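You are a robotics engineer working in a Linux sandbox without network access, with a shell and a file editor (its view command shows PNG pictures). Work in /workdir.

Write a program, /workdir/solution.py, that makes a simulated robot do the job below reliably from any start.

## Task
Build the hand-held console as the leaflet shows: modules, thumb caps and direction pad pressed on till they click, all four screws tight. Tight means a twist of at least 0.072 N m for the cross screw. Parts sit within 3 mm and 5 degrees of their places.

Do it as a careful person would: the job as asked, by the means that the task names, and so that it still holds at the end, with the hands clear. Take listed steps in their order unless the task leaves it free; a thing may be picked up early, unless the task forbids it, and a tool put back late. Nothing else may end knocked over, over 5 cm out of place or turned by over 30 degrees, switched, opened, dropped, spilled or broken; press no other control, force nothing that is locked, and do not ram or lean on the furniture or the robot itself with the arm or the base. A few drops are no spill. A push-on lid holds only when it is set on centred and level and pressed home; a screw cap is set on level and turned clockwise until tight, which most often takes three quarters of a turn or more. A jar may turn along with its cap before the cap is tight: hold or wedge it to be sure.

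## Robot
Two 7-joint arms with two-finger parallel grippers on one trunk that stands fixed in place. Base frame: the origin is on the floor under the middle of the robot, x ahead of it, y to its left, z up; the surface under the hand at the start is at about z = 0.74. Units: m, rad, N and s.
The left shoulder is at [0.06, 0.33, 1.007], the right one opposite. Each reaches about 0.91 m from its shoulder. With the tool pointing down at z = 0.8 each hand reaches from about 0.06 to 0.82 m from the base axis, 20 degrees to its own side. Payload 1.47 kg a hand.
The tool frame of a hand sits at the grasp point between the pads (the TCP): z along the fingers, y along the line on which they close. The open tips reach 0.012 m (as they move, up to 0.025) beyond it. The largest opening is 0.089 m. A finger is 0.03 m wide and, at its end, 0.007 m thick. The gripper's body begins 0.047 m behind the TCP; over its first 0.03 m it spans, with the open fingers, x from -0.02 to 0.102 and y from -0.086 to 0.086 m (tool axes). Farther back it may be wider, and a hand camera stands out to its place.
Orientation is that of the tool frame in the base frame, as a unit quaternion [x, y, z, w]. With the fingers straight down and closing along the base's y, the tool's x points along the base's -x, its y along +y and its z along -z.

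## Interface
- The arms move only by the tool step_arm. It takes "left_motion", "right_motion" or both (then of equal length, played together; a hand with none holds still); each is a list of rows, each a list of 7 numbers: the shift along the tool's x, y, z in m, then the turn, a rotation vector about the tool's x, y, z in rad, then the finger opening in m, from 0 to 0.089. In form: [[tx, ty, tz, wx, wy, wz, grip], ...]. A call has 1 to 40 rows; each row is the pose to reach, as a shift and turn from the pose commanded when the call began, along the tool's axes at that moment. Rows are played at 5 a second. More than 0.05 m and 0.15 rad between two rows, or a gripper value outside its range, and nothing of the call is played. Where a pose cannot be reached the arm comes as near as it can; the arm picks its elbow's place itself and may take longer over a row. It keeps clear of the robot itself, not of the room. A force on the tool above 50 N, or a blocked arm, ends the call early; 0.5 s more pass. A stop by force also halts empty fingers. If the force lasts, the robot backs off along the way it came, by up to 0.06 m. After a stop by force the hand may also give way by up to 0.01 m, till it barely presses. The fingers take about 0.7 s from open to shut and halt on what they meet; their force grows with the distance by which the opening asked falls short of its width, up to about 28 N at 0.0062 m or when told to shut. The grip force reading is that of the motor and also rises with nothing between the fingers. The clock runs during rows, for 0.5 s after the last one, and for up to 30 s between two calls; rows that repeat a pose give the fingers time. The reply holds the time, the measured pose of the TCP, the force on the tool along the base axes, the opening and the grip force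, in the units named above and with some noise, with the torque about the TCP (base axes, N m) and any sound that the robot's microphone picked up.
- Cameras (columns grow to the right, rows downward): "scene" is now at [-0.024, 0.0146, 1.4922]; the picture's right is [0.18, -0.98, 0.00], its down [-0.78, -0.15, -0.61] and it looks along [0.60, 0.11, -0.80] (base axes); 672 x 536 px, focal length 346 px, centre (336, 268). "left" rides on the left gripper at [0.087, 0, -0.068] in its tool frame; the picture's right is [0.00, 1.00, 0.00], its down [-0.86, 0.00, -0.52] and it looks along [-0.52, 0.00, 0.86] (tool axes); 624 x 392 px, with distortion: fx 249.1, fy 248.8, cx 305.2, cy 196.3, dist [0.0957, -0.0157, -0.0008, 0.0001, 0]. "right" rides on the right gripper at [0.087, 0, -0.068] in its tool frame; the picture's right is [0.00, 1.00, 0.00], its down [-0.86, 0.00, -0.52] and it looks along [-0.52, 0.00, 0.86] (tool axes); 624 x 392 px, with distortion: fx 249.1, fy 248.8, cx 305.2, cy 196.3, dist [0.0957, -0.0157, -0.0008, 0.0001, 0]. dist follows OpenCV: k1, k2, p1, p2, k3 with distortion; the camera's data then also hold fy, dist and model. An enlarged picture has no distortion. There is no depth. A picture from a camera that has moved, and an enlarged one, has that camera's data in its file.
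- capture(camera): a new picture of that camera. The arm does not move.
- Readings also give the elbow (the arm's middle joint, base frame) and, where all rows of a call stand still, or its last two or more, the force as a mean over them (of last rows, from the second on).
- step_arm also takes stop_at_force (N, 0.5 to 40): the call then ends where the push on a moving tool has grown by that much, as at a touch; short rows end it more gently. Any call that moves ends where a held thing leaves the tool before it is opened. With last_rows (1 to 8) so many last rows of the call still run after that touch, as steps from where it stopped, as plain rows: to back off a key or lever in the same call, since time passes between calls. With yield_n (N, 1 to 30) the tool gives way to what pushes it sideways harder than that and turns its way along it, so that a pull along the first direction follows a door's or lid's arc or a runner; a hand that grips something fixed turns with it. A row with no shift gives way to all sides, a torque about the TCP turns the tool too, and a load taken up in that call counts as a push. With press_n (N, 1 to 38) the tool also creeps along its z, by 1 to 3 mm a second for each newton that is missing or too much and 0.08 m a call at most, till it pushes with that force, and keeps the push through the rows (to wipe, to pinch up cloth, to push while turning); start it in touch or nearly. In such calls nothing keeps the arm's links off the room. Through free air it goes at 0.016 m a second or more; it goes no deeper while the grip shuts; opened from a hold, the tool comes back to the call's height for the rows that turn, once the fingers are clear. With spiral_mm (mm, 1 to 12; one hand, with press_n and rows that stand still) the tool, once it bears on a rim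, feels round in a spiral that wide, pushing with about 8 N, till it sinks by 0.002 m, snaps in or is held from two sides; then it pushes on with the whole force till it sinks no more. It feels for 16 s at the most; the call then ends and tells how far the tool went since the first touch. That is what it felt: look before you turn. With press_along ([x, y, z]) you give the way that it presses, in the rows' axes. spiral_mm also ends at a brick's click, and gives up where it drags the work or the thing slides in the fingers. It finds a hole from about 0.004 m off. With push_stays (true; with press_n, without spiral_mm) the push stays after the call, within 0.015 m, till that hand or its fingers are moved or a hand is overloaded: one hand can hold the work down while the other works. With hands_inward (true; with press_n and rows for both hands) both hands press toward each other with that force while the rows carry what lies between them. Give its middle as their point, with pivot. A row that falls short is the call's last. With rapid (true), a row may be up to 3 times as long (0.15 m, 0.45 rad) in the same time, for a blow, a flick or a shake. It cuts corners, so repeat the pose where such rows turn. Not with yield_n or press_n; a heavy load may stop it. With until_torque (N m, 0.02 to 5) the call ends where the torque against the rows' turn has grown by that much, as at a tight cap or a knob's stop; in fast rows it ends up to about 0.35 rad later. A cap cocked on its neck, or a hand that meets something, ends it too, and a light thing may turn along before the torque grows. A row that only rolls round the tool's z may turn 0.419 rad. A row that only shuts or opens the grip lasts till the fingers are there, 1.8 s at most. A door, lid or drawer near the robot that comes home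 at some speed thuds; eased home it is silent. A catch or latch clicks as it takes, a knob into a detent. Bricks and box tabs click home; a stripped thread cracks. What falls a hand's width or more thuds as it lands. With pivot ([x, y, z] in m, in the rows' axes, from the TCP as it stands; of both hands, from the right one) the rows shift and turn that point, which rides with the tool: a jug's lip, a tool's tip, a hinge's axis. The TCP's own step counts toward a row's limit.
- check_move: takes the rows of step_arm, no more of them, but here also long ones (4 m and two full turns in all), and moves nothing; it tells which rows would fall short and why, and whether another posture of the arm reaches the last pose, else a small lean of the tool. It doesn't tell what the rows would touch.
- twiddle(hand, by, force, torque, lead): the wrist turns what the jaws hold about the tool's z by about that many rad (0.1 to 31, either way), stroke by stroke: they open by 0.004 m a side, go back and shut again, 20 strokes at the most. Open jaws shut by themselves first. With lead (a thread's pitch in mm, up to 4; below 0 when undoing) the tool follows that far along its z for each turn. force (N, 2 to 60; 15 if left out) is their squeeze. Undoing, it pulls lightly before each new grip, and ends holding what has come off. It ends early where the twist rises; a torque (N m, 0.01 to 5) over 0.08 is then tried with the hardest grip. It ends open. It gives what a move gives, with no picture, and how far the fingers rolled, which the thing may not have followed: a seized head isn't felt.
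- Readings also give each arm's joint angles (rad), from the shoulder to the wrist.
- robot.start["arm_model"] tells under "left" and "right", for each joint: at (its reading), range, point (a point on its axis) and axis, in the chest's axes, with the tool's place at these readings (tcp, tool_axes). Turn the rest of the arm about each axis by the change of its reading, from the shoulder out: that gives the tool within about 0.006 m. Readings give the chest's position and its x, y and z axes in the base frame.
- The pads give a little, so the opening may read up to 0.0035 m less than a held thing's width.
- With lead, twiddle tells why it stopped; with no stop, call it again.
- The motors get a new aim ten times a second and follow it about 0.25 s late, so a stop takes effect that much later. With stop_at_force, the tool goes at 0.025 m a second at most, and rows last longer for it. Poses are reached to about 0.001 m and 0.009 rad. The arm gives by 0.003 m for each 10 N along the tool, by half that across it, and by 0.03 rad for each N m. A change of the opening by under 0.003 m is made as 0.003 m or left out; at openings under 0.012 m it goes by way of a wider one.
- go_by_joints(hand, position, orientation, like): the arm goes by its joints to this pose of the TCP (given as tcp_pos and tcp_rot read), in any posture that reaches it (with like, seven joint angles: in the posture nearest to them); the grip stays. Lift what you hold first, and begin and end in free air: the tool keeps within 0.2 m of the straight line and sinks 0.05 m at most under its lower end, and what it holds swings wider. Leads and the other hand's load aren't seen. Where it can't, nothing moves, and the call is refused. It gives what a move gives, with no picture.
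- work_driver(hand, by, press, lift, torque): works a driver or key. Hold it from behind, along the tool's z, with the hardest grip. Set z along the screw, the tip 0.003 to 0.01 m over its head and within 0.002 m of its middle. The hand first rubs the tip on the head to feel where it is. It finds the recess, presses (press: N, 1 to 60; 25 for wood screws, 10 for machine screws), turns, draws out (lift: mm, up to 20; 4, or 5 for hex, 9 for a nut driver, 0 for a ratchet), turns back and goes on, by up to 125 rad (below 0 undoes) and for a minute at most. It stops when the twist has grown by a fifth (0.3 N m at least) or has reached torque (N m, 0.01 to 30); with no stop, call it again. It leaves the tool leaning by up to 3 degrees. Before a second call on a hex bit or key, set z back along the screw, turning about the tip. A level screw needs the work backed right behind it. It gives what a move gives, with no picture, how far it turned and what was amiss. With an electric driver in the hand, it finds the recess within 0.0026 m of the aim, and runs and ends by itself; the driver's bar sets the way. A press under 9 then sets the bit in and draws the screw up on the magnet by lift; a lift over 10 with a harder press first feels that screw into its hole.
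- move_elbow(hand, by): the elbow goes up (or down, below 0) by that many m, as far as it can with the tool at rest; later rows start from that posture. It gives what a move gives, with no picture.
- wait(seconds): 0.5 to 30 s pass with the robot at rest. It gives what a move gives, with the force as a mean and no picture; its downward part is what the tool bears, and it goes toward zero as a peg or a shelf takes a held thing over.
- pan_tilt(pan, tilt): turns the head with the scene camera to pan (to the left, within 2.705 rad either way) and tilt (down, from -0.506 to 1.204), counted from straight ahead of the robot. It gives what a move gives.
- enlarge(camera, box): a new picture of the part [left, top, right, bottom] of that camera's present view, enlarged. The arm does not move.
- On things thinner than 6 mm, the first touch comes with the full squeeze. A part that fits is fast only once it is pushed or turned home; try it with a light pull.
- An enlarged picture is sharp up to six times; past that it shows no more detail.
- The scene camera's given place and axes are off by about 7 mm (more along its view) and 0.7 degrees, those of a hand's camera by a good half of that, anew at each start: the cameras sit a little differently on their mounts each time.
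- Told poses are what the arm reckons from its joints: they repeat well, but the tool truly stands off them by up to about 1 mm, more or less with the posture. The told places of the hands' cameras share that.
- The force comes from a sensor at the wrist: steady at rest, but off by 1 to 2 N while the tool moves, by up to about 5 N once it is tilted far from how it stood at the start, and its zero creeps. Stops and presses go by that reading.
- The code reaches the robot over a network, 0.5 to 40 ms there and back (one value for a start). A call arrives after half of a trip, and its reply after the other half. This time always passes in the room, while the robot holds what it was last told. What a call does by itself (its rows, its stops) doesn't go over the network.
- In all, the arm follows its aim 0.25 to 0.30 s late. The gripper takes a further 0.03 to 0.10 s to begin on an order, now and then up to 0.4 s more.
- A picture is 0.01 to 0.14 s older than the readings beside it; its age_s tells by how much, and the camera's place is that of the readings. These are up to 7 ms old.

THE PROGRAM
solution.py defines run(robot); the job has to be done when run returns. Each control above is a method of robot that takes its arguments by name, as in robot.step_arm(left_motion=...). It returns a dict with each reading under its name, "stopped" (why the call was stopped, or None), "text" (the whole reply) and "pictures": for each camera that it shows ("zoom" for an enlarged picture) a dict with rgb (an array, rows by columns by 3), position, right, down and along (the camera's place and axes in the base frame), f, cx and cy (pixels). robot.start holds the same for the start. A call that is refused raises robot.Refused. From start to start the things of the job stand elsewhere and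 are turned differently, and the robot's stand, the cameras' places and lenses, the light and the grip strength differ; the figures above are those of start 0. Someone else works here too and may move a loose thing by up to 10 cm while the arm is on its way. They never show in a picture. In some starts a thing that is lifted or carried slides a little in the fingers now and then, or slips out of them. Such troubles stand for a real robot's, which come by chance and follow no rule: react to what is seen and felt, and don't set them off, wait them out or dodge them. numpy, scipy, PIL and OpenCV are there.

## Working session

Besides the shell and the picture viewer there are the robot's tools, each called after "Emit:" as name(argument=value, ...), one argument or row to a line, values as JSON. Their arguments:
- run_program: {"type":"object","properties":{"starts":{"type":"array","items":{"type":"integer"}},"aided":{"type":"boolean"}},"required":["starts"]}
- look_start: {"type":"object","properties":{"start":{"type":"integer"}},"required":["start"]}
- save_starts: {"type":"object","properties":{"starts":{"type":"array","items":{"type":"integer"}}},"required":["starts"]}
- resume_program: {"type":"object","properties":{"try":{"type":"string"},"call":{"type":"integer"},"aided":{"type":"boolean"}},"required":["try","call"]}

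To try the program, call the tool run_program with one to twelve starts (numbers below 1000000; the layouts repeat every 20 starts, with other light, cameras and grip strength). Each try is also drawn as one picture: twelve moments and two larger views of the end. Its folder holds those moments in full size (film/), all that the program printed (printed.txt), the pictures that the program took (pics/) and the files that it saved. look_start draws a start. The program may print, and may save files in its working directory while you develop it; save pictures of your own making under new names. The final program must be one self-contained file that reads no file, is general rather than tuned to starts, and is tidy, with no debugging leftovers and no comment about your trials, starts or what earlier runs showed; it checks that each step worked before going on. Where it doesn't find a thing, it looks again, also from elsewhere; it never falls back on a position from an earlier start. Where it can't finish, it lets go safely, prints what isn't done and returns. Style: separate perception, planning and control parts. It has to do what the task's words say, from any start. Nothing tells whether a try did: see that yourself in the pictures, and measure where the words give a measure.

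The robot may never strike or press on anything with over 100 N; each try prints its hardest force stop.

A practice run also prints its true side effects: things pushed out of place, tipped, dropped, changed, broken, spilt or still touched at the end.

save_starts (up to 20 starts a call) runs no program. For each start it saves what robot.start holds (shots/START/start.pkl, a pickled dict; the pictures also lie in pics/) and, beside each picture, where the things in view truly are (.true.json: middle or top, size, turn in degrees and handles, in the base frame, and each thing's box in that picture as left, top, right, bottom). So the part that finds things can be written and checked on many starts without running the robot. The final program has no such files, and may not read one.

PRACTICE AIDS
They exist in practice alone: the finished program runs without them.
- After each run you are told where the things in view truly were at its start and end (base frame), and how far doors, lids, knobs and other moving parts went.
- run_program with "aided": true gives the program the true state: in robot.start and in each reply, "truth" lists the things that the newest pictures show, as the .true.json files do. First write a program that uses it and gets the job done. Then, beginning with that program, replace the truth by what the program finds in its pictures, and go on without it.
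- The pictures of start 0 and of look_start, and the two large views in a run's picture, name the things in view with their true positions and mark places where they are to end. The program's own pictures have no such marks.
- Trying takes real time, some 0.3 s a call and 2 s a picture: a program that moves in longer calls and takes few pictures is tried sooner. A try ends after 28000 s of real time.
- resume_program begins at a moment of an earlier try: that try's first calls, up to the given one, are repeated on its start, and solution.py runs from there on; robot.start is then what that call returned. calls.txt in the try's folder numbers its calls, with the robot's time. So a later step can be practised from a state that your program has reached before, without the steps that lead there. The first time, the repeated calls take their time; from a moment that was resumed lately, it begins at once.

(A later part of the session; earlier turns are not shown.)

```bash
cd /workdir && cat src/d_survey.py
```

```text
# ======================================================================== perception: finding things

BENCH_LOW, BENCH_HIGH = (0.18, -0.56), (0.98, 0.74)
STEEL_CLARITY = 0.7
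LEVEL, ASKEW = 0.01, 0.25
STEEL_BACKED = (SPEAKER, BATTERY, SCREW)
BANDS = {BATTERY: -26 * MM, LYING_DRIVER: 12 * MM}


def tinted(colours, tint):
    """Which colours, given as shares of the bench's colour, go with a part's tint."""
    red, green, blue = np.moveaxis(colours, -1, 0)
    brightest, dimmest = colours.max(axis=-1), colours.min(axis=-1)
    grey = brightest < 1.22 * dimmest
    return {
        "pale": grey & (blue < 0.985 * green) & (green > 0.8),
        "green": (green > 1.18 * red) & (green > 1.08 * blue),
        "teal": (green > 1.18 * red) & (blue > 1.18 * red) & (green > 0.9 * blue),
        "blue": (blue > 1.2 * red) & (blue > 1.12 * green),
        "red": (red > 1.3 * green) & (green < 1.16 * blue),
        "orange": (red > 1.2 * green) & (green > 1.08 * blue),
        "yellow": (red > 1.25 * blue) & (green > 1.2 * blue) & (red < 1.25 * green),
        "dark": (brightest < 1.3 * dimmest) & (green < 0.86),
        "metal": grey,
    }[tint]


def tint_share(shape, pose, views, bench_colours):
    """The share of the part's top, or of its coloured band, that shows the colour expected of it."""
    steps = np.linspace(-0.42, 0.42, 9)
    spots = np.array([(x, y, 0) for x in steps for y in steps]) * shape.size
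    if shape in BANDS:
        spots[:, 0] = BANDS[shape] + 0.005 * spots[:, 0] / shape.size[0]
    x, y, hx, hy, _, top, is_round = shape.solids.T
    away = np.abs(spots[:, None, :2] - np.c_[x, y])
    over = np.where(is_round > 0, np.linalg.norm(away, axis=2) < 0.9 * hx, (away < np.c_[hx, hy]).all(axis=2))
    spots[:, 2] = (over * top).max(axis=1)
    shares, tint = [], "metal" if shape in STEEL_BACKED and pose[2, 2] < 0.2 else shape.tint
    for view, bench in zip(views, bench_colours):
        pixels = view.project(apply(pose, spots[over.any(axis=1)]))[0]
        pixels = pixels[view.inside(pixels) & ~view.masked(pixels)]
        if len(pixels):
            shares.append(tinted(view.sample(pixels[:, None])[:, 0] / bench, tint))
    return float(np.concatenate(shares).mean()) if shares else 0.0


def enclosed(mask):
    """The mask with its holes filled."""
    outlines, _ = cv2.findContours(mask.astype(np.uint8), cv2.RETR_EXTERNAL, cv2.CHAIN_APPROX_SIMPLE)
    return cv2.drawContours(np.zeros(mask.shape, np.uint8), outlines, -1, 1, cv2.FILLED) > 0


def bench_colour(view):
    """The commonest colour among the plain, nearly grey parts of a picture."""
    pixels = view.image[::6, ::6].reshape(-1, 3)
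    grey = pixels[(pixels.max(axis=1) < 1.25 * pixels.min(axis=1)) & (pixels[:, 1] > 0.75 * np.median(pixels[:, 1]))]
    return np.median(grey if len(grey) else pixels, axis=0)


def rate(shape, result, views):
    """How much a fit looks like the part, from 0 to 1."""
    colour = tint_share(shape, result.pose, views, [bench_colour(view) for view in views])
    return result.quality * float(np.clip(0.3 + colour / 0.5, 0, 1))


def yaws_for(shape, step):
    if shape.period == 0:
        return np.zeros(1)
    return np.linspace(0, shape.period, int(np.ceil(shape.period * shape.radius / (1.5 * step))), endpoint=False)


def leaning_of(shape, astray=False):
    """How far from level the part may lie."""
    return ASKEW if shape is BOARD or (astray and not isinstance(shape, Lying)) else LEVEL


def recognise(shape, views, low, high, bases, step, leaning):
    """Fits of the part with its middle between two corners, each with its rating, the best first."""
    if shape is LYING_SCREW:
        rated = [entry for base in bases for entry in recognise_screw(views, low, high, base)]
    else:
        turns = () if leaning == LEVEL else (turn_x,) if shape is BOARD else (turn_x, turn_y)
        tilts = [np.eye(4)] + [shift(z=-0.004) @ turn(side * 0.28) for turn in turns for side in (-1, 1)]
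        places = [entry for base in bases for entry in search(shape, views, low, high, base, step, yaws_for(shape, step))]
        fits = [settle_fit(shape, place @ tilt, views, 2 * step, leaning)
                for _, place in sorted(places, key=lambda entry: -entry[0])[:12] for tilt in tilts]
        rated = [(rate(shape, result, views), result) for result in fits]
    return sorted(rated, key=lambda entry: -entry[0])


def spots(plan, allowed, count):
    """Places of a screw's size that are full of detail and plain all round, each with a mark, the best first."""
    detail = np.linalg.norm(plan.image - cv2.GaussianBlur(plan.image, (0, 0), 0.5 * MM / plan.step + 1.1), axis=2)
    busy = np.clip((detail - 3 * np.median(detail[plan.valid])) / 6, 0, 1)
    inner, smooth = (cv2.GaussianBlur(busy, (0, 0), spread * MM / plan.step) for spread in (2.5, 1.5))
    radius = 10 * MM / plan.step + 1.7
    ring = [np.roll(smooth, np.round(radius * np.array([np.sin(a), np.cos(a)])).astype(int), (0, 1))
            for a in np.arange(20) * np.pi / 10]
    in_sight = cv2.distanceTransform(np.pad(plan.valid, 1).astype(np.uint8), cv2.DIST_L2, 3)[1:-1, 1:-1] > radius + 1
    mark = (inner - 0.6 * np.sort(ring, axis=0)[-2] - np.mean(ring, axis=0)) * allowed * in_sight
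    peaks = (mark == cv2.dilate(mark, np.ones((int(0.012 / plan.step),) * 2, np.uint8))) & (mark > 0.1)
    return [(float(mark[peaks][k]), plan.points[peaks][k]) for k in np.argsort(-mark[peaks])[:count]]


def recognise_screw(views, low, high, base):
    """Rated fits of a screw. Steel has the bench's colour, so it is first picked out as a small busy spot."""
    plan = Plan(views, low - 0.014, high + 0.014, base + 4 * MM, 0.3 * MM)
    rated = []
    for mark, point in spots(plan, True, 2) if plan.valid.any() else []:
        starts = search(LYING_SCREW, views, point[:2] - 4.5 * MM, point[:2] + 4.5 * MM, base, 0.2 * MM,
                        np.arange(48) * np.pi / 24, 4)
        fits = [settle_fit(LYING_SCREW, start, views, 0.5 * MM) for _, start in starts]
        rated += [(rate(LYING_SCREW, result, views) * min(1.0, mark / 0.35) ** 2, result) for result in fits]
    return rated


def alike(shape, a, b):
    """Whether two poses of a part are much the same."""
    turn = a[:3, 2] @ b[:3, 2] if shape.period == 0 else (np.trace(a[:3, :3].T @ b[:3, :3]) - 1) / 2
    return turn > 0.94 and np.linalg.norm(apply(a, shape.middle) - apply(b, shape.middle)) < 0.35 * shape.radius


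def recognise_tumbled(shape, looks, low, high, floor, possible):
    """Rated fits of a part that may lie any way up, on the floor or on something, in a `possible` pose; the best first."""
    views, small = sum(looks, []), shape.radius < 0.04
    step = shape.radius / (14 if small else 30)
    places = Plan(views, low, high, floor + 0.015, step)
    if shape not in STEEL_BACKED:
        tint = tinted(places.image / np.median([bench_colour(view) for view in views], axis=0), shape.tint)
        places.valid &= cv2.blur(tint.astype(np.float32), (int(shape.radius / step),) * 2) > 0.15
    starts = []
    for pose in search_tumbled(shape, looks, places, floor, 0.045, np.pi if small else 0.55) if places.valid.any() else []:
        if not any(alike(shape, pose, start) for start in starts) and possible(pose, 3 * step):
            starts.append(pose)
            if len(starts) == 30:
                break
    fits = [free_fit(shape, start, views, 1.5 * step) for start in starts]
    rated = [(rate(shape, result, views), result) for result in fits if possible(result.pose, 1.5 * MM)]
    return sorted(rated, key=lambda entry: -entry[0])


def free_fit(shape, pose, views, doubt, leaning=0.25, blockers=()):
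    """Fits a part that is about `doubt` from the given pose in any direction."""
    spread = [2 * doubt] * 3 + [leaning, leaning, 1e-4 if shape.period == 0 else leaning]
    pixel = min(np.linalg.norm(view.eye - pose[:3, 3]) / view.focal for view in views)
    return fit(shape, pose, views, spread, np.geomspace(doubt + pixel, max(0.4 * MM, 1.5 * pixel), 7), blockers)


def settle_fit(shape, pose, views, doubt, leaning=LEVEL, blockers=()):
    """Fits a part that lies about `doubt` from the given pose."""
    rise = 0.006 if leaning > 0.05 else 0.0012
    swing = 1e-4 if shape.period == 0 else 2 * doubt / shape.radius
    spread = [2 * doubt, 2 * doubt, rise, leaning, leaning, swing]
    pixel = min(np.linalg.norm(view.eye - pose[:3, 3]) / view.focal for view in views)
    last = max(0.4 * MM, 1.5 * pixel)
    reaches = np.geomspace(max(doubt, last) * (2 if leaning > 0.05 else 1), last, 6 if leaning > 0.05 else 4)
    if not isinstance(shape, Lying):
        return fit(shape, pose, views, spread, reaches, blockers)
    spread = [rise, 2 * doubt, 2 * doubt, min(swing, 0.2), 0.01, 1e-4]
    result = max((fit(shape.body, pose @ shift(x * MM, y * MM) @ shape.own, views, spread, reaches, blockers)
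                  for x, y in ((0, 0), (0.5, 0), (-0.5, 0), (0, 0.5), (0, -0.5))), key=lambda r: r.quality)
    middle, axis = result.pose[:3, 3], result.pose[:3, 2]
    result.pose = flat(middle[0], middle[1], middle[2] - shape.own[2, 3], np.arctan2(axis[1], axis[0]))
    result.quality /= STEEL_CLARITY if shape is LYING_SCREW else 1
    return result


def track(shape, pose, views, doubt, blockers=(), rises=(0.0,)):
    """Fits a level part whose place is known to within `doubt` and whose turn is about known."""
    step = max(0.4 * MM, doubt / 12)
    swing = 0 if shape.period == 0 else min(0.3, doubt / shape.radius)
    yaws = yaw_of(pose) + np.linspace(-swing, swing, 2 * int(swing * shape.radius / (2 * step)) + 1)
    found = [entry for rise in rises
             for entry in search(shape, views, pose[:2, 3] - doubt, pose[:2, 3] + doubt, pose[2, 3] + rise, step, yaws, 2)]
    starts = [pose] + [start for _, start in sorted(found, key=lambda entry: -entry[0])[:3]]
    fits = [settle_fit(shape, start, views, 2 * step, blockers=blockers) for start in starts]
    return max(fits, key=lambda result: result.quality)


def best_turn(shape, pose, views, wide, doubt, leaning):
    """The best fit among the turns at which the part looks nearly the same, with its rating.

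    Colours are judged in the `wide` views, which also show the bench.
    """
    count = 1 if shape.period < 6 else 4 if shape is PROCESSOR else 2
    fits = [settle_fit(shape, pose @ turn_z(2 * np.pi * k / count), views, doubt, leaning) for k in range(count)]
    return max(((rate(shape, result, wide), result) for result in fits), key=lambda entry: entry[0])


def held_fit(shape, hold, tool, views):
    """Fits a part that is held about as `hold` says; it may have slid or swung between the pads.

    A screw is too small to show how far off it is, so it is taken to lie as deep in the fingers as before.
    """
    def best_of(held, moves, depth, lean, reach):
        spread = [0.002, 0.002, depth, lean, lean, 1e-4 if shape.period == 0 else 0.05]
        reaches = [r * MM for r in (4, 2.5, 1.5, 0.8, 0.5, 0.3) if r <= reach]
        return max((fit(shape, tool @ move @ held, views, spread, reaches) for move in moves), key=lambda r: r.quality)
    shape, own = shape.body, shape.own
    large = shape in (BACK, BOARD, SCREEN, FRONT)
    enough, gain, depth, reach = (0.85, 0.02, 3 * MM, 4) if large else (0.72, 0.08, 1.5 * MM, 2.5)
    pads = shift(z=0.02)
    nudges = [shift(x * MM, y * MM) for x, y in ((0, 0), (1.2, 0), (-1.2, 0), (0, 0.8), (0, -0.8))]
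    swings = [turn_y(pitch) for pitch in (0, 0.1, -0.1)]
    swings += [turn(angle) for turn in (turn_x, turn_y) for angle in (0.045, -0.045) if large]
    slides = [shift(x * MM, 0, z * MM) @ pads @ swing @ inverse(pads)
              for x in (0, 3, -3, 6, -6) for z in (0, 3) for swing in swings]
    held = hold @ own
    best = best_of(held, nudges, 0.4 * MM, 0.03, 2.5)
    while best.quality < enough:
        result = best_of(held, slides, depth, 0.06, reach)
        if result.quality < best.quality + gain:
            break
        best, held = result, inverse(tool) @ result.pose
    if shape is SCREW:
        sight = unit(best.pose[:3, 3] - views[0].eye)
        best.pose[:3, 3] -= sight * (tool[:3, 2] @ (best.pose - tool @ hold @ own)[:3, 3]) / (tool[:3, 2] @ sight)
    best.pose = best.pose @ inverse(own)
    return best


def seated_fit(shape, seat, views, blockers, slack):
    """Fits a part that ought to be in its seat, or up to `slack` over it; a screw may stand a little askew there."""
    leaning, swing = 0.08 if shape is SCREW else 0.03, 1e-4 if shape.period == 0 else 0.05
    starts = ([shift(z=z) for z in np.arange(0, slack, 1.5 * MM)]
              + [shift(x * MM, y * MM) for x, y in ((1.5, 0), (-1.5, 0), (0, 1.5), (0, -1.5))])
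    return max((fit(shape, seat @ start, views, [0.003, 0.003, 0.001, leaning, leaning, swing],
                    np.array([2, 1.2, 0.7, 0.4]) * MM, blockers) for start in starts), key=lambda result: result.quality)


def tip_contrast(pose, views):
    """How much darker the screwdriver's black tip looks than the steel behind it, from -1 to 1."""
    contrasts = []
    for view in views:
        facing = spun(pose, view.eye - pose[:3, 3])
        pixels = view.project(apply(facing, np.array([[(2.8 * np.cos(a), 2.8 * np.sin(a), z) for a in (-0.7, 0, 0.7)]
                                                      for z in (-93, -90.5, -85, -81)]) * MM))[0]
        if view.inside(pixels).all():
            black, steel = view.sample(pixels).max(axis=2).reshape(2, -1).mean(axis=1)
            contrasts.append((steel - black) / (steel + black))
    return float(np.mean(contrasts)) if contrasts else 0.0


def blade_fit(pose, views, doubt, swinging):
    """Fits the screwdriver by its blade, seen from behind. It is either shifted, or swung about its handle."""
    pivot = shift(z=0.07)
    play = doubt + 1.5 * MM
    spread = [play, play, 0.3 * MM] + [play / 0.17 if swinging else 0.002] * 2 + [1e-4]
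    starts = [pose @ (pivot @ turn_y(-x / 0.17) @ turn_x(y / 0.17) @ inverse(pivot) if swinging else shift(x, y))
              for x in np.arange(-doubt, doubt + 1e-6, 1.5 * MM) for y in (0, -2.5 * MM, 2.5 * MM)]
    fits = [fit(BLADE, start, views, spread, np.array([1.5, 1, 0.6, 0.4]) * MM) for start in starts]
    tip = shift(z=DRIVER_TIP)
    return max(fits, key=lambda result: result.quality + 2 * tip_contrast(result.pose, views)
               - 20 * np.linalg.norm((result.pose @ tip - pose @ tip)[:3, 3]))


def bounds(shape, pose, margin):
    """The corners of a box round the part."""
    signs = np.array(list(itertools.product((-0.5, 0.5), (-0.5, 0.5), (0, 1))))
    return apply(pose, signs * (shape.size + [2 * margin, 2 * margin, 0]))


def square_round(pose, reach):
    return pose[:3, 3] + reach * np.array([(1, 1, 0), (1, -1, 0), (-1, 1, 0), (-1, -1, 0)])


class Clutter:
    """What lies round a part, from close pictures: sharp edges and colours that are not its own."""

    def __init__(self, views, shape, pose, height):
        reach = shape.radius + 0.03
        self.plan = plan = Plan(views, pose[:2, 3] - reach, pose[:2, 3] + reach, height + 0.004, 0.5 * MM)
        detail = np.linalg.norm(plan.image - cv2.GaussianBlur(plan.image, (0, 0), 1.5), axis=2)
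        colours = plan.image / np.median([bench_colour(view) for view in views], axis=0)
        seen = cv2.erode(plan.valid.astype(np.uint8), disc(9)) > 0
        busy = (detail > max(5.0, 4.5 * np.median(detail[seen]))) | (colours.max(axis=2) > 1.3 * colours.min(axis=2))
        busy &= seen & ~plan.covered_by(shape, pose, 2.5 * MM)
        self.busy = cv2.morphologyEx(busy.astype(np.uint8), cv2.MORPH_CLOSE, disc(9))

    def share(self, points):
        return float(self.busy[self.plan.cells(points)].mean())


class Found:
    """A loose part where it was seen, with what lies round it."""

    def __init__(self, shape, pose, clutter=None):
        self.shape, self.pose, self.clutter = shape, pose, clutter


class Survey:
    """The bench from above: where it is bare, where the leaflet stands and where parts may lie."""

    def __init__(self, views, height, low=BENCH_LOW, high=BENCH_HIGH, step=1.2 * MM):
        self.views, self.height = views, height
        self.plan = plan = Plan(views, low, high, height + 0.004, step)
        xx, yy, _ = plan.tensor()
        edge = np.sqrt(xx + yy)
        colours = plan.image / np.median([bench_colour(view) for view in views], axis=0)
        odd = (colours.max(axis=2) > 1.2 * colours.min(axis=2)) | (colours[..., 1] < 0.66)
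        busy = (edge > max(3.2, 5 * np.median(edge[plan.valid]))) | odd | ~plan.valid
        busy = cv2.morphologyEx(busy.astype(np.uint8), cv2.MORPH_CLOSE, disc(0.009 / step))
        _, labels, stats, _ = cv2.connectedComponentsWithStats(1 - busy, connectivity=4)
        self.bare = labels == 1 + np.argmax(stats[1:, cv2.CC_STAT_AREA]) if len(stats) > 1 else labels < 0
        self.colours = colours

    def leaflet(self):
        found = search(LEAFLET, self.views, (0.68, -0.25), (0.96, 0.4), self.height, 2 * MM,
                       np.radians(np.arange(-4, 4.1, 0.5)), 1)
        return found[0][1] if found and found[0][0] > 0.25 else None

    def front_edge(self):
        middle = np.abs(self.plan.points[:, 0, 1]) < 0.2
        return float(self.plan.points[0, np.argmax(self.bare[middle].mean(axis=0) > 0.5), 0])

    def covered_by(self, shape, pose, margin):
        return self.plan.covered_by(shape, pose, margin)

    def apartness(self, shape, pose):
        """The share of bare bench in a band round the part."""
        band = self.covered_by(shape, pose, 11 * MM) & ~self.covered_by(shape, pose, 6 * MM)
        return float(self.bare[band].mean()) if band.any() else 0.0

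    def room(self, without=(), with_parts=(), margin=6 * MM):
        """For each cell the distance to the nearest thing, leaving some parts out and adding others."""
        bare = self.bare.copy()
        for shape, pose in without:
            bare |= self.covered_by(shape, pose, margin)
        for shape, pose in with_parts:
            bare &= ~self.covered_by(shape, pose, 0)
        return cv2.distanceTransform(bare.astype(np.uint8), cv2.DIST_L2, 5) * self.plan.step

    def windows(self, shape, allowed):
        """Boxes in which the part's middle may lie."""
        step = self.plan.step
        narrow = shape.size[:2].min()
        filled = cv2.erode((~self.bare & self.plan.valid).astype(np.uint8), disc(0.55 * narrow / step)) > 0
        tint = (tinted(self.colours, shape.tint) & ~self.bare).astype(np.float32)
        around = int(2 * shape.radius * (1 if shape in BANDS else 0.5) / step) | 1
        share = cv2.blur(tint, (around, around))
        likely = filled & allowed & (share > (0.02 if shape in BANDS else 0.12))
        if shape is SCREEN:
            likely &= ~enclosed(tinted(self.colours, FRONT.tint))
        if shape is LYING_DRIVER:
            likely = allowed & (cv2.morphologyEx(tint, cv2.MORPH_OPEN, disc(0.013 / step)) > 0)
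        _, _, stats, _ = cv2.connectedComponentsWithStats(likely.astype(np.uint8))
        boxes = [(self.plan.low + step * (s[:2] - 5), self.plan.low + step * (s[:2] + s[2:4] + 5)) for s in stats[1:]]
        return [b for b in boxes if np.prod(b[1] - b[0]) < max(0.012, 12 * shape.size[0] * shape.size[1])]

    def specks(self, allowed):
        """Small grey spots full of edges, as a screw is, the likeliest first."""
        step = self.plan.step
        coloured = (self.colours.max(axis=2) > 1.25 * self.colours.min(axis=2)) & self.plan.valid
        dark = cv2.blur(self.colours[..., 1], (7, 7)) < 0.74
        grey = cv2.dilate((coloured | dark).astype(np.uint8), disc(0.009 / step)) == 0
        return [(mark, flat(*point[:2], self.height, 0)) for mark, point in spots(self.plan, allowed & grey, 8)]

    def candidates(self, shape, allowed):
        """Poses at which the part seems to lie, each with its rating, the best first."""
        if shape is LYING_SCREW:
            return self.specks(allowed)
        step = float(np.clip(shape.radius / 45, 0.8 * MM, 2.5 * MM))
        rated = []
        for low, high in self.windows(shape, allowed):
            views = [view for view in self.views if view.inside(view.project(
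                np.array([(x, y, self.height) for x in np.linspace(low[0], high[0], 3) + [-shape.radius, 0, shape.radius]
                          for y in np.linspace(low[1], high[1], 3) + [-shape.radius, 0, shape.radius]]))[0]).any()]
            if views:
                rated += recognise(shape, views, low, high, self.height + shape.rests, step, leaning_of(shape))
        kept = []
        for rating, result in sorted(rated, key=lambda entry: -entry[0]):
            if rating > 0.25 and all(apart(result.pose, pose) > 0.4 * shape.size[:2].min() for _, pose in kept):
                kept.append((rating * min(1.0, 0.55 + 0.6 * self.apartness(shape, result.pose)), result.pose))
        return sorted(kept, key=lambda entry: -entry[0])
```

```bash
cd /workdir && cat src/e_planning.py
```

```text
# ======================================================================== planning: arms and grips

DOWN = np.diag([1.0, -1.0, -1.0, 1.0])
CAMERA_LEAN = np.arctan2(0.5175, 0.8557)
CAMERA = shift(0.087, 0, -0.068) @ turn_y(-CAMERA_LEAN) @ turn_z(np.pi / 2)
WIDE_OPEN, RELEASE = 0.089, 6.5 * MM
SHOULDER_RADIUS, POST_RADII = 0.165, (0.19, 0.225, 0.225)
BENCH = 0.74
ABOVE_ALL = BENCH + 0.066
BODY = np.array([(x, y, z) for x in (-0.025, 0.105) for y in (-0.086, 0, 0.086) for z in (-0.047, -0.08)]
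                + [(0.125, y, z) for y in (-0.05, 0.05) for z in (-0.06, -0.12)]
                + [(0.056 * np.cos(a), 0.056 * np.sin(a), z) for a in np.arange(12) * np.pi / 6
                   for z in (-0.077, -0.12, -0.18, -0.24, -0.3)])


def finger_points(width):
    """Points on the outside of both fingers, in the tool frame."""
    half, tip = width / 2, finger_reach(width)
    ends = [(x, y, 0.0 if abs(x) < 0.014 else -0.002) for x in np.linspace(-0.015, 0.015, 11) for y in (0, 0.0035, 0.007)]
    backs = [(x, 0.0145, z) for x in np.linspace(-0.0095, 0.0095, 5) for z in (-0.009, -0.02)]
    return np.array([(x, side * (half + y), tip + z) for x, y, z in ends + backs for side in (-1, 1)])


def corners_of(shape):
    return np.array(list(itertools.product((-0.5, 0.5), (-0.5, 0.5), (0, 1)))) * shape.size


def equivalents(shape, pose, steps=12):
    """The poses in which the part looks the same."""
    period = shape.period or 2 * np.pi / steps
    return [pose @ turn_z(k * period) for k in range(int(round(2 * np.pi / period)))]


class Kinematics:
    """One arm's joints, from the model that the robot gives."""

    def __init__(self, model, chest):
        self.axes = unit(model["axis"]) @ chest[:3, :3].T
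        self.points = apply(chest, model["point"])
        self.at = np.array(model["at"])
        self.low, self.high = np.array(model["range"]).T
        self.tool = chest @ frame(Rotation.from_matrix(np.array(model["tool_axes"]).T).as_matrix(), model["tcp"])
        self.shoulder = self.points[0]
        self.posts = np.array([self.shoulder, self.shoulder * [1, -1, 1], self.shoulder * [-1, 0, 1]])[:, :2]
        self.barred = []

    def forward(self, joints):
        """The tool's pose, and a point on each joint's axis with that axis."""
        rot, pos = np.eye(3), np.zeros(3)
        points, axes = np.empty((7, 3)), np.empty((7, 3))
        for k, (point, axis, angle) in enumerate(zip(self.points, self.axes, joints - self.at)):
            points[k], axes[k] = rot @ point + pos, rot @ axis
            rot = rot @ rotation(axis, angle)
            pos = points[k] - rot @ point
        return frame(rot, pos) @ self.tool, points, axes

    def seed(self, pose):
        wrist = pose[:3, 3] - 0.247 * pose[:3, 2] - self.shoulder
        joints = np.array([np.sign(self.axes[0, 2]) * np.arctan2(wrist[1], wrist[0]), 0.3, 0, 1.5, 0, 1.3, 0])
        tool, _, axes = self.forward(joints)
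        rest = tool[:3, :3].T @ pose[:3, :3]
        joints[6] = np.arctan2(rest[1, 0] - rest[0, 1], rest[0, 0] + rest[1, 1]) * np.sign(axes[6] @ tool[:3, 2])
        return joints

    def solve(self, pose, seed=None):
        """Joint angles for the pose, with the elbow up; None where there are none."""
        if np.linalg.norm(pose[:3, 3] - 0.2 * pose[:3, 2] - self.shoulder) > 0.79:
            return None
        joints = self.seed(pose) if seed is None else np.array(seed, float)
        for _ in range(50):
            tool, points, axes = self.forward(joints)
            miss = np.r_[pose[:3, 3] - tool[:3, 3], 0.3 * Rotation.from_matrix(pose[:3, :3] @ tool[:3, :3].T).as_rotvec(),
                         -0.004 * joints[2]]
            jacobian = np.vstack([np.cross(axes, tool[:3, 3] - points).T, 0.3 * axes.T, 0.004 * np.eye(7)[2]])
            change = np.linalg.solve(jacobian.T @ jacobian + 1e-5 * np.eye(7), jacobian.T @ miss)
            joints = wrap(joints + change * min(1.0, 0.4 / max(np.abs(change).max(), 1e-9)))
            joints[3] = np.clip(joints[3] % (2 * np.pi), 0.45, 3.3) if joints[3] < -2 else max(joints[3], 0.45)
            if np.abs(change).max() < 1e-3:
                break
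        within = np.all((joints > self.low + 0.03) & (joints < self.high - 0.03))
        return joints if within and np.linalg.norm(miss[:6]) < 1 * MM else None

    def strain(self, pose):
        """How awkward the pose is for the arm; infinite where it should not be tried."""
        joints = self.solve(pose)
        if joints is None:
            return np.inf
        room = np.minimum(joints - self.low, self.high - joints)
        points = self.forward(joints)[1]
        wrist = np.r_[points[[4, 6]], apply(pose, [(0, 0, -0.07)])]
        off_posts = (np.linalg.norm(wrist[:, None, :2] - self.posts, axis=2) - POST_RADII).min()
        if joints[3] < 0.6 or room.min() < 0.1 or points[3:6, 2].min() < BENCH + 0.13 or off_posts < 0:
            return np.inf
        refusals = sum(apart(pose, other) < 0.12 and pose[:3, 2] @ other[:3, 2] > 0.85 for other in self.barred)
        return float(3 * np.clip(0.5 - room, 0, None).sum() + 3 * max(0.0, 1.0 - joints[3])
                     + 2 * max(0.0, 0.35 - abs(joints[5])) + 0.1 * abs(joints[6]) + 0.1 * abs(joints[4])
                     + 30 * max(0.0, 0.05 - off_posts) + 3 * refusals)

    def route(self, start, goal, depth=3):
        """Postures between which joint motion keeps the tool near the straight line."""
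        middle = self.forward((start + goal) / 2)[0]
        straight = (self.forward(start)[0][:3, 3] + self.forward(goal)[0][:3, 3]) / 2
        away = middle[:3, 3] - straight
        if depth and (np.linalg.norm(away) > 0.06 or away[2] < -0.008):
            via = self.solve(frame(middle[:3, :3], straight), (start + goal) / 2)
            if via is not None:
                return self.route(start, via, depth - 1) + self.route(via, goal, depth - 1)
        return [goal]


class Room:
    """What the hands have to keep off: the bench and the leaflet at its back."""

    def __init__(self):
        self.foot, self.half_width = flat(0.78, 0.1, BENCH, 0), 2.0

    def gaps(self, points):
        """How far the points are in front of the leaflet's face, or beside it."""
        local = apply(inverse(self.foot @ turn_y(LEAFLET_LEAN)), points)
        return np.maximum(-local[..., 0], np.abs(local[..., 1]) - self.half_width)

    def gap(self, points):
        return float(self.gaps(points).min())

    def crowding(self, tool, width):
        """By how much the gripper at this pose comes nearer to the leaflet than it should; infinite on the bench."""
        body = apply(tool, BODY)
        if body[:, 2].min() < BENCH + 0.031:
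            return np.inf
        return max(0.0, 0.008 - self.gap(body), 0.003 - self.gap(apply(tool, finger_points(width))))

    def admits(self, tool, width):
        return self.crowding(tool, width) == 0


class Grip:
    """A way to take a part: where the finger tips are in the part's frame, and how far apart.

    At a yaw of zero the fingers close along the part's y. A lean turns the tool about that line, a roll across it.
    `edge` is how far from the middle of the fingers' ends the part is taken, `axle` the height of a lying round part.
    In a `bearing` grip the fingers' ends are set on the part.
    """

    def __init__(self, x, y, tips, yaw, width, play=12, edge=0, lean=0.0, roll=0.0, axle=None, risk=0.0, bearing=False):
        self.tips, self.width, self.bearing = tips * MM, width * MM, bearing
        self.opening = min(WIDE_OPEN, self.width + play * MM)
        self.slant = float(np.hypot(lean, roll))
        self.cost = risk + 2 * self.slant
        tool = (flat(x * MM, y * MM, 0, yaw) @ DOWN @ turn_y(lean) @ turn_x(roll)
                @ shift(-edge * MM, 0, -finger_reach(self.width)))
        lack = self.tips - apply(tool, np.r_[finger_points(self.width), finger_points(self.opening)])[:, 2].min()
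        aside = 0.0 if axle is None else (axle * MM - lack) * np.tan(roll)
        self.tool = shift(z=lack) @ turn_z(yaw) @ shift(y=aside) @ turn_z(-yaw) @ tool

    def footprint(self):
        """Points of the part's frame that the fingers sweep or lean over, with a margin."""
        ys = np.linspace(self.width / 2, self.opening / 2 + 0.0095, 12)
        return apply(self.tool, [(x, side * y, finger_reach(self.width) - back) for x in np.linspace(-0.017, 0.017, 24)
                                 for y in ys for side in (-1, 1) for back in (0, 0, 0.012)])


def either_way(x, y, tips, yaw, width, play=12, leans=(0,), edge=9, risk=0.0):
    """A grip with the camera on one side or the other. A leaning one takes the part near the lower finger corner."""
    return [Grip(x, y, tips, yaw + turn, width, play, -edge * np.sign(lean), lean, risk=risk)
            for turn in (0, np.pi) for lean in leans]


def looking_at(point, distance, yaw, slant=0.0):
    """The tool's pose at which the camera has the point a little above the middle of its picture.

    Without a slant the camera is right over the point; with one it stands off to the tool's x.
    """
    rot = turn_z(yaw) @ DOWN @ turn_y(CAMERA_LEAN - 0.17 - slant)
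    sight = (rot @ CAMERA)[:3, :3] @ [0, -np.sin(0.17), np.cos(0.17)]
    return frame(rot[:3, :3], np.asarray(point) - distance * sight - rot[:3, :3] @ CAMERA[:3, 3])


def spread_out(poses, count):
    """Some of the poses, as differently turned as can be."""
    turns = Rotation.from_matrix([pose[:3, :3] for pose in poses])
    axes = np.array([pose[:3, 2] for pose in poses])
    nearest, chosen = np.full(len(poses), np.inf), [0]
    while len(chosen) < min(count, len(poses)):
        last = chosen[-1]
        other = (turns * turns[last].inv()).magnitude() + np.linalg.norm(axes - axes[last], axis=1)
        nearest = np.minimum(nearest, other)
        chosen.append(int(np.argmax(nearest)))
    return [poses[k] for k in chosen]


def free_places(survey, room, size, margin, yaws):
    """Level poses at which a thing of this size stands on bare bench, with the room left round each."""
    places = np.stack(np.meshgrid(np.arange(0.28, 0.68, 0.008), np.arange(-0.3, 0.45, 0.008)), axis=-1).reshape(-1, 2)
    radius = min(size[1] / 2, 0.014)
    xs, ys = (np.linspace(radius - s / 2, s / 2 - radius, int(s / 0.012) + 1) for s in size[:2])
    spots = np.array([(x, y, 0) for x in xs for y in ys])
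    for yaw in yaws:
        spare = room[survey.plan.cells(places[:, None] + apply(turn_z(yaw), spots)[:, :2])].min(axis=1) - radius
        yield yaw, places[spare > margin], spare[spare > margin]


def relay_places(survey, shape, pose, shoulders):
    """Free places for a part that both hands reach, the best first."""
    room = survey.room(without=[(shape, pose)])
    found = []
    for yaw, places, spare in free_places(survey, room, shape.size, 0.012, np.radians(np.arange(0, 180, 30))):
        reach = np.linalg.norm(places[:, None] - np.array(shoulders)[:, :2], axis=2)
        cost = (10 * np.clip(np.maximum(reach - 0.58, 0.36 - reach), 0, None).sum(axis=1)
                + 30 * np.clip(0.045 - spare, 0, None) + 0.5 * np.linalg.norm(places - pose[:2, 3], axis=1)
                + 20 * np.clip(survey.front_edge() + 0.06 + shape.radius / 2 - places[:, 0], 0, None))
        if len(places):
            found += [(cost.min(), flat(*places[np.argmin(cost)], survey.height, yaw + turn)) for turn in (0, np.pi)]
    return sorted(found, key=lambda entry: entry[0])


def work_spot(survey, seen_at, shoulders):
    """Where the back shell is best built on: within reach of the nearer hand for sure, and of both if possible."""
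    room = survey.room(without=[(BACK, seen_at)])
    near, far = sorted(shoulders, key=lambda shoulder: np.linalg.norm(shoulder - seen_at[:3, 3]))
    best = np.inf, seen_at
    here = [(yaw_of(seen_at), seen_at[None, :2, 3], np.array([0.03]))]
    options = free_places(survey, room, BACK.size, 0.012, yaw_of(seen_at) + np.radians(np.arange(-90, 90, 10)))
    for moved, (yaw, places, spare) in enumerate(itertools.chain(here, options)):
        if not len(places):
            continue
        corners, ends = (places[:, None] + apply(turn_z(yaw), points)[:, :2]
                         for points in (corners_of(BACK)[::2], [(-0.086, 0, 0), (0.086, 0, 0)]))
        first, second = np.linalg.norm(corners - near[:2], axis=2), np.linalg.norm(ends - far[:2], axis=2)
        cost = (40 * np.clip(np.maximum(first - 0.68, 0.29 - first), 0, None).max(axis=1)
                + np.clip(15 * np.maximum(second - 0.65, 0.33 - second).max(axis=1), 0, 0.9) + 0.5 * second.max(axis=1)
                + 20 * np.clip(survey.front_edge() + 0.05 - corners[..., 0].min(axis=1), 0, None)
                + 30 * np.clip(0.032 - spare, 0, None) + 0.05 * abs(wrap(yaw - yaw_of(seen_at))) + 0.1 * bool(moved))
        if cost.min() < best[0]:
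            best = cost.min(), flat(*places[np.argmin(cost)], seen_at[2, 3], yaw)
    return best[1]

# ======================================================================== planning: the steps of the leaflet

QUARTER = np.pi / 2
LEANS = (0, 0.3, -0.3, 0.6, -0.6)


class Step:
    """One part and its seat in the console.

    `guide` is the fitted part that the seat belongs to, `entry` the height over the seat at which the part
    first meets it, and `slack` the height up to which a part that has come to rest counts as gone in. A part that
    clicks home has a `crown`, the point on its top where it may be pressed, and the `forces` that it takes while
    it is held. A `snug` one has to be felt into its sockets.
    """

    def __init__(self, shape, seat, guide, grips, entry, slack=2.0, crown=None, forces=(), snug=False):
        self.shape, self.seat, self.guide, self.grips = shape, shift(*np.array(seat) * MM), guide, grips
        self.entry, self.slack, self.forces, self.snug = entry * MM, slack * MM, forces, snug
        self.crown = None if crown is None else np.array(crown) * MM

    def seats(self):
        """The poses in the console that the part may be brought to."""
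        return [seat @ inverse(self.shape.own) for seat in equivalents(self.shape.body, self.seat, 24)]


def two_ways(tips, along_y, along_x, **slants):
    return either_way(0, 0, tips, 0, along_y, **slants) + either_way(0, 0, tips, QUARTER, along_x, **slants)


def screw_grips(leans, turns=(0,), skews=(0,)):
    """Grips on a lying screw's head, near a finger corner. Fingers that come askew turn the screw as they close."""
    grips = []
    for turn, skew, lean in itertools.product(turns, skews, leans):
        tips, edge = (-0.2, 3 / np.tan(2 * lean) - 14.5 * np.sign(lean)) if lean else (0.9, -11.5)
        grips += [Grip(0, 0, tips, turn + skew, 9, 10 - 16 * abs(roll) + 4 * abs(skew), edge, lean, roll, 4.7, 2 * abs(skew))
                  for roll in ((0,) if skew else (0, 0.12, -0.12))]
    return grips


BY_THE_FINS = [Grip(0, 0, 7.6, yaw, 20, bearing=True) for yaw in (0, np.pi)]
BY_THE_CAPACITORS = [Grip(-0.7, 3, 7.6, yaw, 6.9, bearing=True) for yaw in (0, np.pi)]
INNER_STEPS = [
    *(Step(SPEAKER, (x, -31, 3), BACK, [Grip(0, 0, 3.8, 0, 28)], 4) for x in (-57.5, 57.5)),
    Step(BATTERY, (0, 7, 3), BACK, two_ways(3.8, 36, 60), 4),
    Step(BOARD, (0, 4, 13), BACK, either_way(86, -16, 15, QUARTER, 28.6), 7),
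    Step(AMPLIFIER, (33.15, 4, 15.8), BOARD, BY_THE_CAPACITORS, 6, 3.5, (0, 0, 14.4), (18, 26, 34), True),
    Step(PROCESSOR, (-23.75, 4, 15.8), BOARD, BY_THE_FINS, 6, 3.5, (0, 0, 14.6), (18, 26, 34), True),
    Step(SCREEN, (0, 4, 31.5), BOARD, either_way(0, 0, 1, 0, 58), 5),
    Step(FRONT, (0, 0, 14), BACK, either_way(0, -39, 21.5, 0, 32, 16), 26, 4.5),
]
SCREW_STEPS = [Step(LYING_SCREW, (x, y, 48.2), FRONT, screw_grips([0]), 3.3, 1.3) for x, y in SCREW_HOLES]
OUTER_STEPS = [
    Step(PAD, (-86, -12, 35.3), FRONT, [Grip(0, 0, 9, 0, 27)], 7, 3.5, (0, 0, 14), (10, 19)),
    *(Step(CAP, (x, 23, 36), FRONT, [Grip(0, 0, 10.5, 0, 19)], 9, 4, (0, 0, 15), (6, 11)) for x in (-86, 86)),
]
LOOSE_GRIPS = {
    BACK: either_way(0, -53.5, 4.5, 0, 3, 20) + either_way(0, 53.5, 4.5, 0, 3, 14),
    SPEAKER: [Grip(0, 0, 1.5, 0, 28, edge=-9 * np.sign(lean), lean=lean) for lean in LEANS],
    BATTERY: two_ways(1.5, 36, 60, leans=LEANS),
    BOARD: [grip for yaw in (QUARTER, QUARTER - 0.7, QUARTER + 0.7)
            for grip in either_way(86, -16, 15, yaw, 28.6, leans=LEANS, edge=4)]
    + [grip for x, y in SCREEN_POSTS for yaw in (0, QUARTER)
       for grip in either_way(x, y, 10.5, yaw, 9, leans=LEANS, risk=1.0)],
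    AMPLIFIER: two_ways(1.5, 34, 24, leans=LEANS),
    PROCESSOR: two_ways(1.5, 40, 40, leans=LEANS),
    SCREEN: either_way(0, 0, 1, 0, 58, leans=LEANS, edge=13),
    FRONT: either_way(0, -39, 12, 0, 32, 16, leans=LEANS) + either_way(0, 43, 12, 0, 24, 16, leans=LEANS),
    PAD: [Grip(0, 0, 6, 0, 27, edge=-9 * np.sign(lean), lean=lean) for lean in LEANS],
    CAP: [Grip(0, 0, 6, 0, 19, edge=-9 * np.sign(lean), lean=lean) for lean in LEANS],
    LYING_SCREW: screw_grips(LEANS + (0.8, -0.8), (0, np.pi), (0, 0.45, -0.45, 0.85, -0.85)),
    LYING_DRIVER: [Grip(15, 0, 2 - 3 * abs(roll), 0, 27, 12 - 10 * abs(roll), roll=roll, axle=12.3)
                   for roll in (0, 0.15, -0.15, 0.27, -0.27, 0.38, -0.38)],
}
PLATE = 42 * MM
FROM_BEHIND = shift(z=74.5 * MM) @ turn_x(np.pi)
HANDLE_WIDTH, SHANK_WIDTH = 32 * MM, 6 * MM


def tip_of(load):
    """The held screwdriver's tip in the tool frame."""
    return apply(load.hold @ LYING_DRIVER.own, (0, 0, DRIVER_TIP))


class Console:
    """Where the console stands and what has been fitted so far."""

    def __init__(self):
        self.pose = None
        self.fitted = []

    def blockers(self, but=None):
        return [(shape.solids, self.pose @ seat) for shape, seat in self.fitted if shape is not but]

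    def seat_of(self, part):
        return next(seat for shape, seat in self.fitted if shape is part)

    def pose_of(self, part):
        return self.pose @ self.seat_of(part)

    def gap(self, points):
        """How far the points are from the console and from all that stands out of it."""
        outline = np.array([box(0, 0, 0.24, 0.11, 0, 0.051)])
        return np.inf if self.pose is None else clearance(points, outline, self.pose)

    def beneath(self, pose, margin=0.0):
        """Whether the console stands under this place, or within the margin of it."""
        return self.gap([(*pose[:2, 3], BENCH + 0.025)]) < margin

    def holds(self, part, pose):
        """Whether such a part has been fitted about there."""
        return any(shape is part.body and apart(self.pose @ seat, pose) < 0.012 for shape, seat in self.fitted)

    def remove(self, step):
        self.fitted = [(shape, seat) for shape, seat in self.fitted if not np.allclose(seat, step.seat)]

    def top_shell(self):
        return FRONT if any(shape is FRONT for shape, _ in self.fitted) else BACK

    def correct(self, part, seen_at):
        self.pose = seen_at @ inverse(self.seat_of(part))


class Way:
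    """A way to move a part: by which hand and grip, from which of its like poses, to where and at what cost."""

    def __init__(self, cost=np.inf, hand=None, grip=None, start=None, goal=None):
        self.cost, self.hand, self.grip, self.start, self.goal = cost, hand, grip, start, goal


def cheapest(ways):
    return min(ways, key=lambda way: way.cost, default=Way())


class Planner:
    """Chooses hands, grips and places to look from."""

    def __init__(self, hands, room, console):
        self.hands, self.room, self.console = hands, room, console
        self.failed_grasps = []

    def viewpoint(self, point, distance, hands):
        """A hand and a pose from which its camera looks down on the point."""
        ways = []
        for hand in hands:
            outward = np.arctan2(*(point - hand.arm.shoulder)[1::-1])
            far = 3 * np.linalg.norm(point - hand.arm.shoulder) + 0.2 * hand.parked
            for turn, slant in itertools.product((0, -0.7, 0.7, -1.5, 1.5, 3), (0, -0.3, 0.3, -0.6)):
                pose = hand.raised(looking_at(point, distance, outward + turn, slant))
                if self.room.admits(pose, WIDE_OPEN):
                    ways.append(Way(hand.arm.strain(pose) + far + 2 * abs(slant) + 0.05 * abs(turn), hand, goal=pose))
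                    if ways[-1].cost < far + 0.25:
                        break
        return cheapest(ways)

    def calibration_poses(self, hand, pose):
        """Poses from which the hand's camera sees a shell from many sides."""
        poses = [hand.raised(looking_at(apply(pose, (x, 0, 0)), distance, yaw, slant))
                 for x, distance, slant in ((0, 0.2, 0), (0.04, 0.21, 0.37), (-0.04, 0.21, 0.37), (0, 0.24, -0.35))
                 for yaw in np.radians([0, 45, -45, 90, -90, 135, -135, 180])]
        poses = [p for p in poses if self.room.admits(p, WIDE_OPEN) and hand.arm.strain(p) < 1.5]
        return sorted(spread_out(poses, 7), key=lambda p: hand.arm.solve(p)[6]) if poses else []

    def first_within_reach(self, hand, poses):
        """The first of the poses that the hand can take over the things on the bench, or else the last."""
        poses = [hand.raised(pose) for pose in poses]
        return next((p for p in poses if self.room.admits(p, hand.opening) and hand.arm.strain(p) < 3), poses[-1])

    def tool_cost(self, hand, tool, grip):
        crowding = max(self.room.crowding(tool, grip.opening), 0.006 - self.console.gap(apply(tool, BODY)))
        cost = np.inf if crowding > 0.008 else hand.arm.strain(tool)
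        return cost if np.isinf(cost) else 600 * crowding + max(cost, hand.arm.strain(shift(z=0.07) @ tool))

    def cramp(self, tool, opening):
        """The cost of fingers that come too near to the parts of the console."""
        fingers = apply(tool, finger_points(opening)) + 1.5 * MM * UP
        if self.console.gap(fingers) > 2 * MM:
            return 0.0
        return 1000 * max(0.0, 2 * MM - min(clearance(fingers, *blocker) for blocker in self.console.blockers()))

    def pick_cost(self, hand, pose, grip, clutter):
        tool = pose @ grip.tool
        cost = self.tool_cost(hand, tool, grip) + grip.cost
        if np.isfinite(cost):
            cost += self.cramp(tool, grip.opening)
        if clutter is not None and pose[2, 3] + grip.tips < BENCH + 0.02:
            cost += 200 * max(0.0, clutter.share(apply(pose, grip.footprint())) - 0.004)
        alike = [apart(tool, failed) < 0.015 and abs(tool[:3, 1] @ failed[:3, 1]) > 0.9 for failed in self.failed_grasps]
        return cost + 2 * sum(alike)

    def seat_cost(self, hand, seat, grip):
        return self.tool_cost(hand, seat @ grip.tool, grip) + self.cramp(seat @ grip.tool, grip.width + RELEASE)

    def bench_cost(self, hand, place, grip):
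        return self.tool_cost(hand, place @ grip.tool, grip)

    def choose(self, found, goals, grips, cost_there, hands=None):
        """The cheapest way from where the part lies to one of the goals, which come with a cost each."""
        ways = []
        for hand, grip in itertools.product(hands or self.hands, grips):
            here = cheapest(Way(self.pick_cost(hand, pose, grip, found.clutter), start=pose)
                            for pose in equivalents(found.shape, found.pose))
            if here.cost < cheapest(ways).cost:
                there = cheapest(Way(cost + cost_there(hand, goal, grip), goal=goal) for cost, goal in goals)
                ways.append(Way(here.cost + there.cost + 0.1 * hand.parked, hand, grip, here.start, there.goal))
        return cheapest(ways)

    def to_seat(self, step, found):
        seats = [(0, self.console.pose @ seat) for seat in step.seats()]
        return self.choose(found, seats, step.grips, self.seat_cost)

    def bench_goals(self, shape, pose, survey):
        """Free places for the part that both hands reach, each with a cost."""
        places = relay_places(survey, shape, pose, [hand.arm.shoulder for hand in self.hands])
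        if shape.period == 0 and places:
            return [(places[0][0], place) for place in equivalents(shape, places[0][1])]
        return places

    def to_relay(self, step, found, survey):
        """The way to a free place on the bench from which the part is easily fitted."""
        goals = [(cost + self.to_seat(step, Found(found.shape, place)).cost, place)
                 for cost, place in self.bench_goals(found.shape, found.pose, survey)]
        return self.choose(found, [goal for goal in goals if np.isfinite(goal[0])], LOOSE_GRIPS[found.shape],
                           self.bench_cost)

    def aside(self, hand, survey):
        """Where the hand can lay down what it holds."""
        load = hand.load
        way = cheapest(Way(cost + self.bench_cost(hand, place, load.grip), goal=place)
                       for cost, place in self.bench_goals(load.shape, load.source, survey))
        return load.source if np.isinf(way.cost) else way.goal

    def upright(self, hand, point, tip):
        """The tool's pose, pointing down, that has the tip of what it holds at the point."""
        outward = np.arctan2(*(point - hand.arm.shoulder)[1::-1])
        poses = [flat(*point, outward + turn) @ DOWN @ shift(*-tip) for turn in (0, 0.8, -0.8)]
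        return cheapest(Way(hand.arm.strain(pose), goal=pose) for pose in poses)

    def driving_hand(self):
        """The hand that best reaches all four screws with the screwdriver."""
        tip = apply(inverse(FROM_BEHIND), (0, 0, DRIVER_TIP))
        points = [apply(self.console.pose @ step.seat, (0, 0, 0.03)) for step in SCREW_STEPS]
        return cheapest(Way(sum(min(50, self.upright(hand, point, tip).cost) for point in points)
                            - 2 * np.sign(hand.arm.shoulder[1]), hand) for hand in self.hands).hand

    def meeting(self, side_hand, rear_hand, beside):
        """Where the screwdriver is held for the hand that takes it by the neck and the one that takes it from behind."""
        ways = []
        toward = np.sign(rear_hand.arm.shoulder[1])
        for x, y, turn, rise, spin in itertools.product((0.4, 0.48), (-0.07, 0, 0.07), (0, 0.4, -0.4), (0.7, 1.0), (0, 0.5, -0.5)):
            pose = flat(x, y, BENCH + 0.19, toward * QUARTER + turn) @ turn_y(QUARTER - rise) @ turn_z(spin)
            cost = sum(hand.arm.strain(pose @ tool @ shift(z=-back))
                       for hand, tool in ((side_hand, beside), (rear_hand, FROM_BEHIND)) for back in (0, 0.1))
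            ways.append(Way(cost + abs(spin) + abs(turn), goal=pose))
        return cheapest(ways).goal
```

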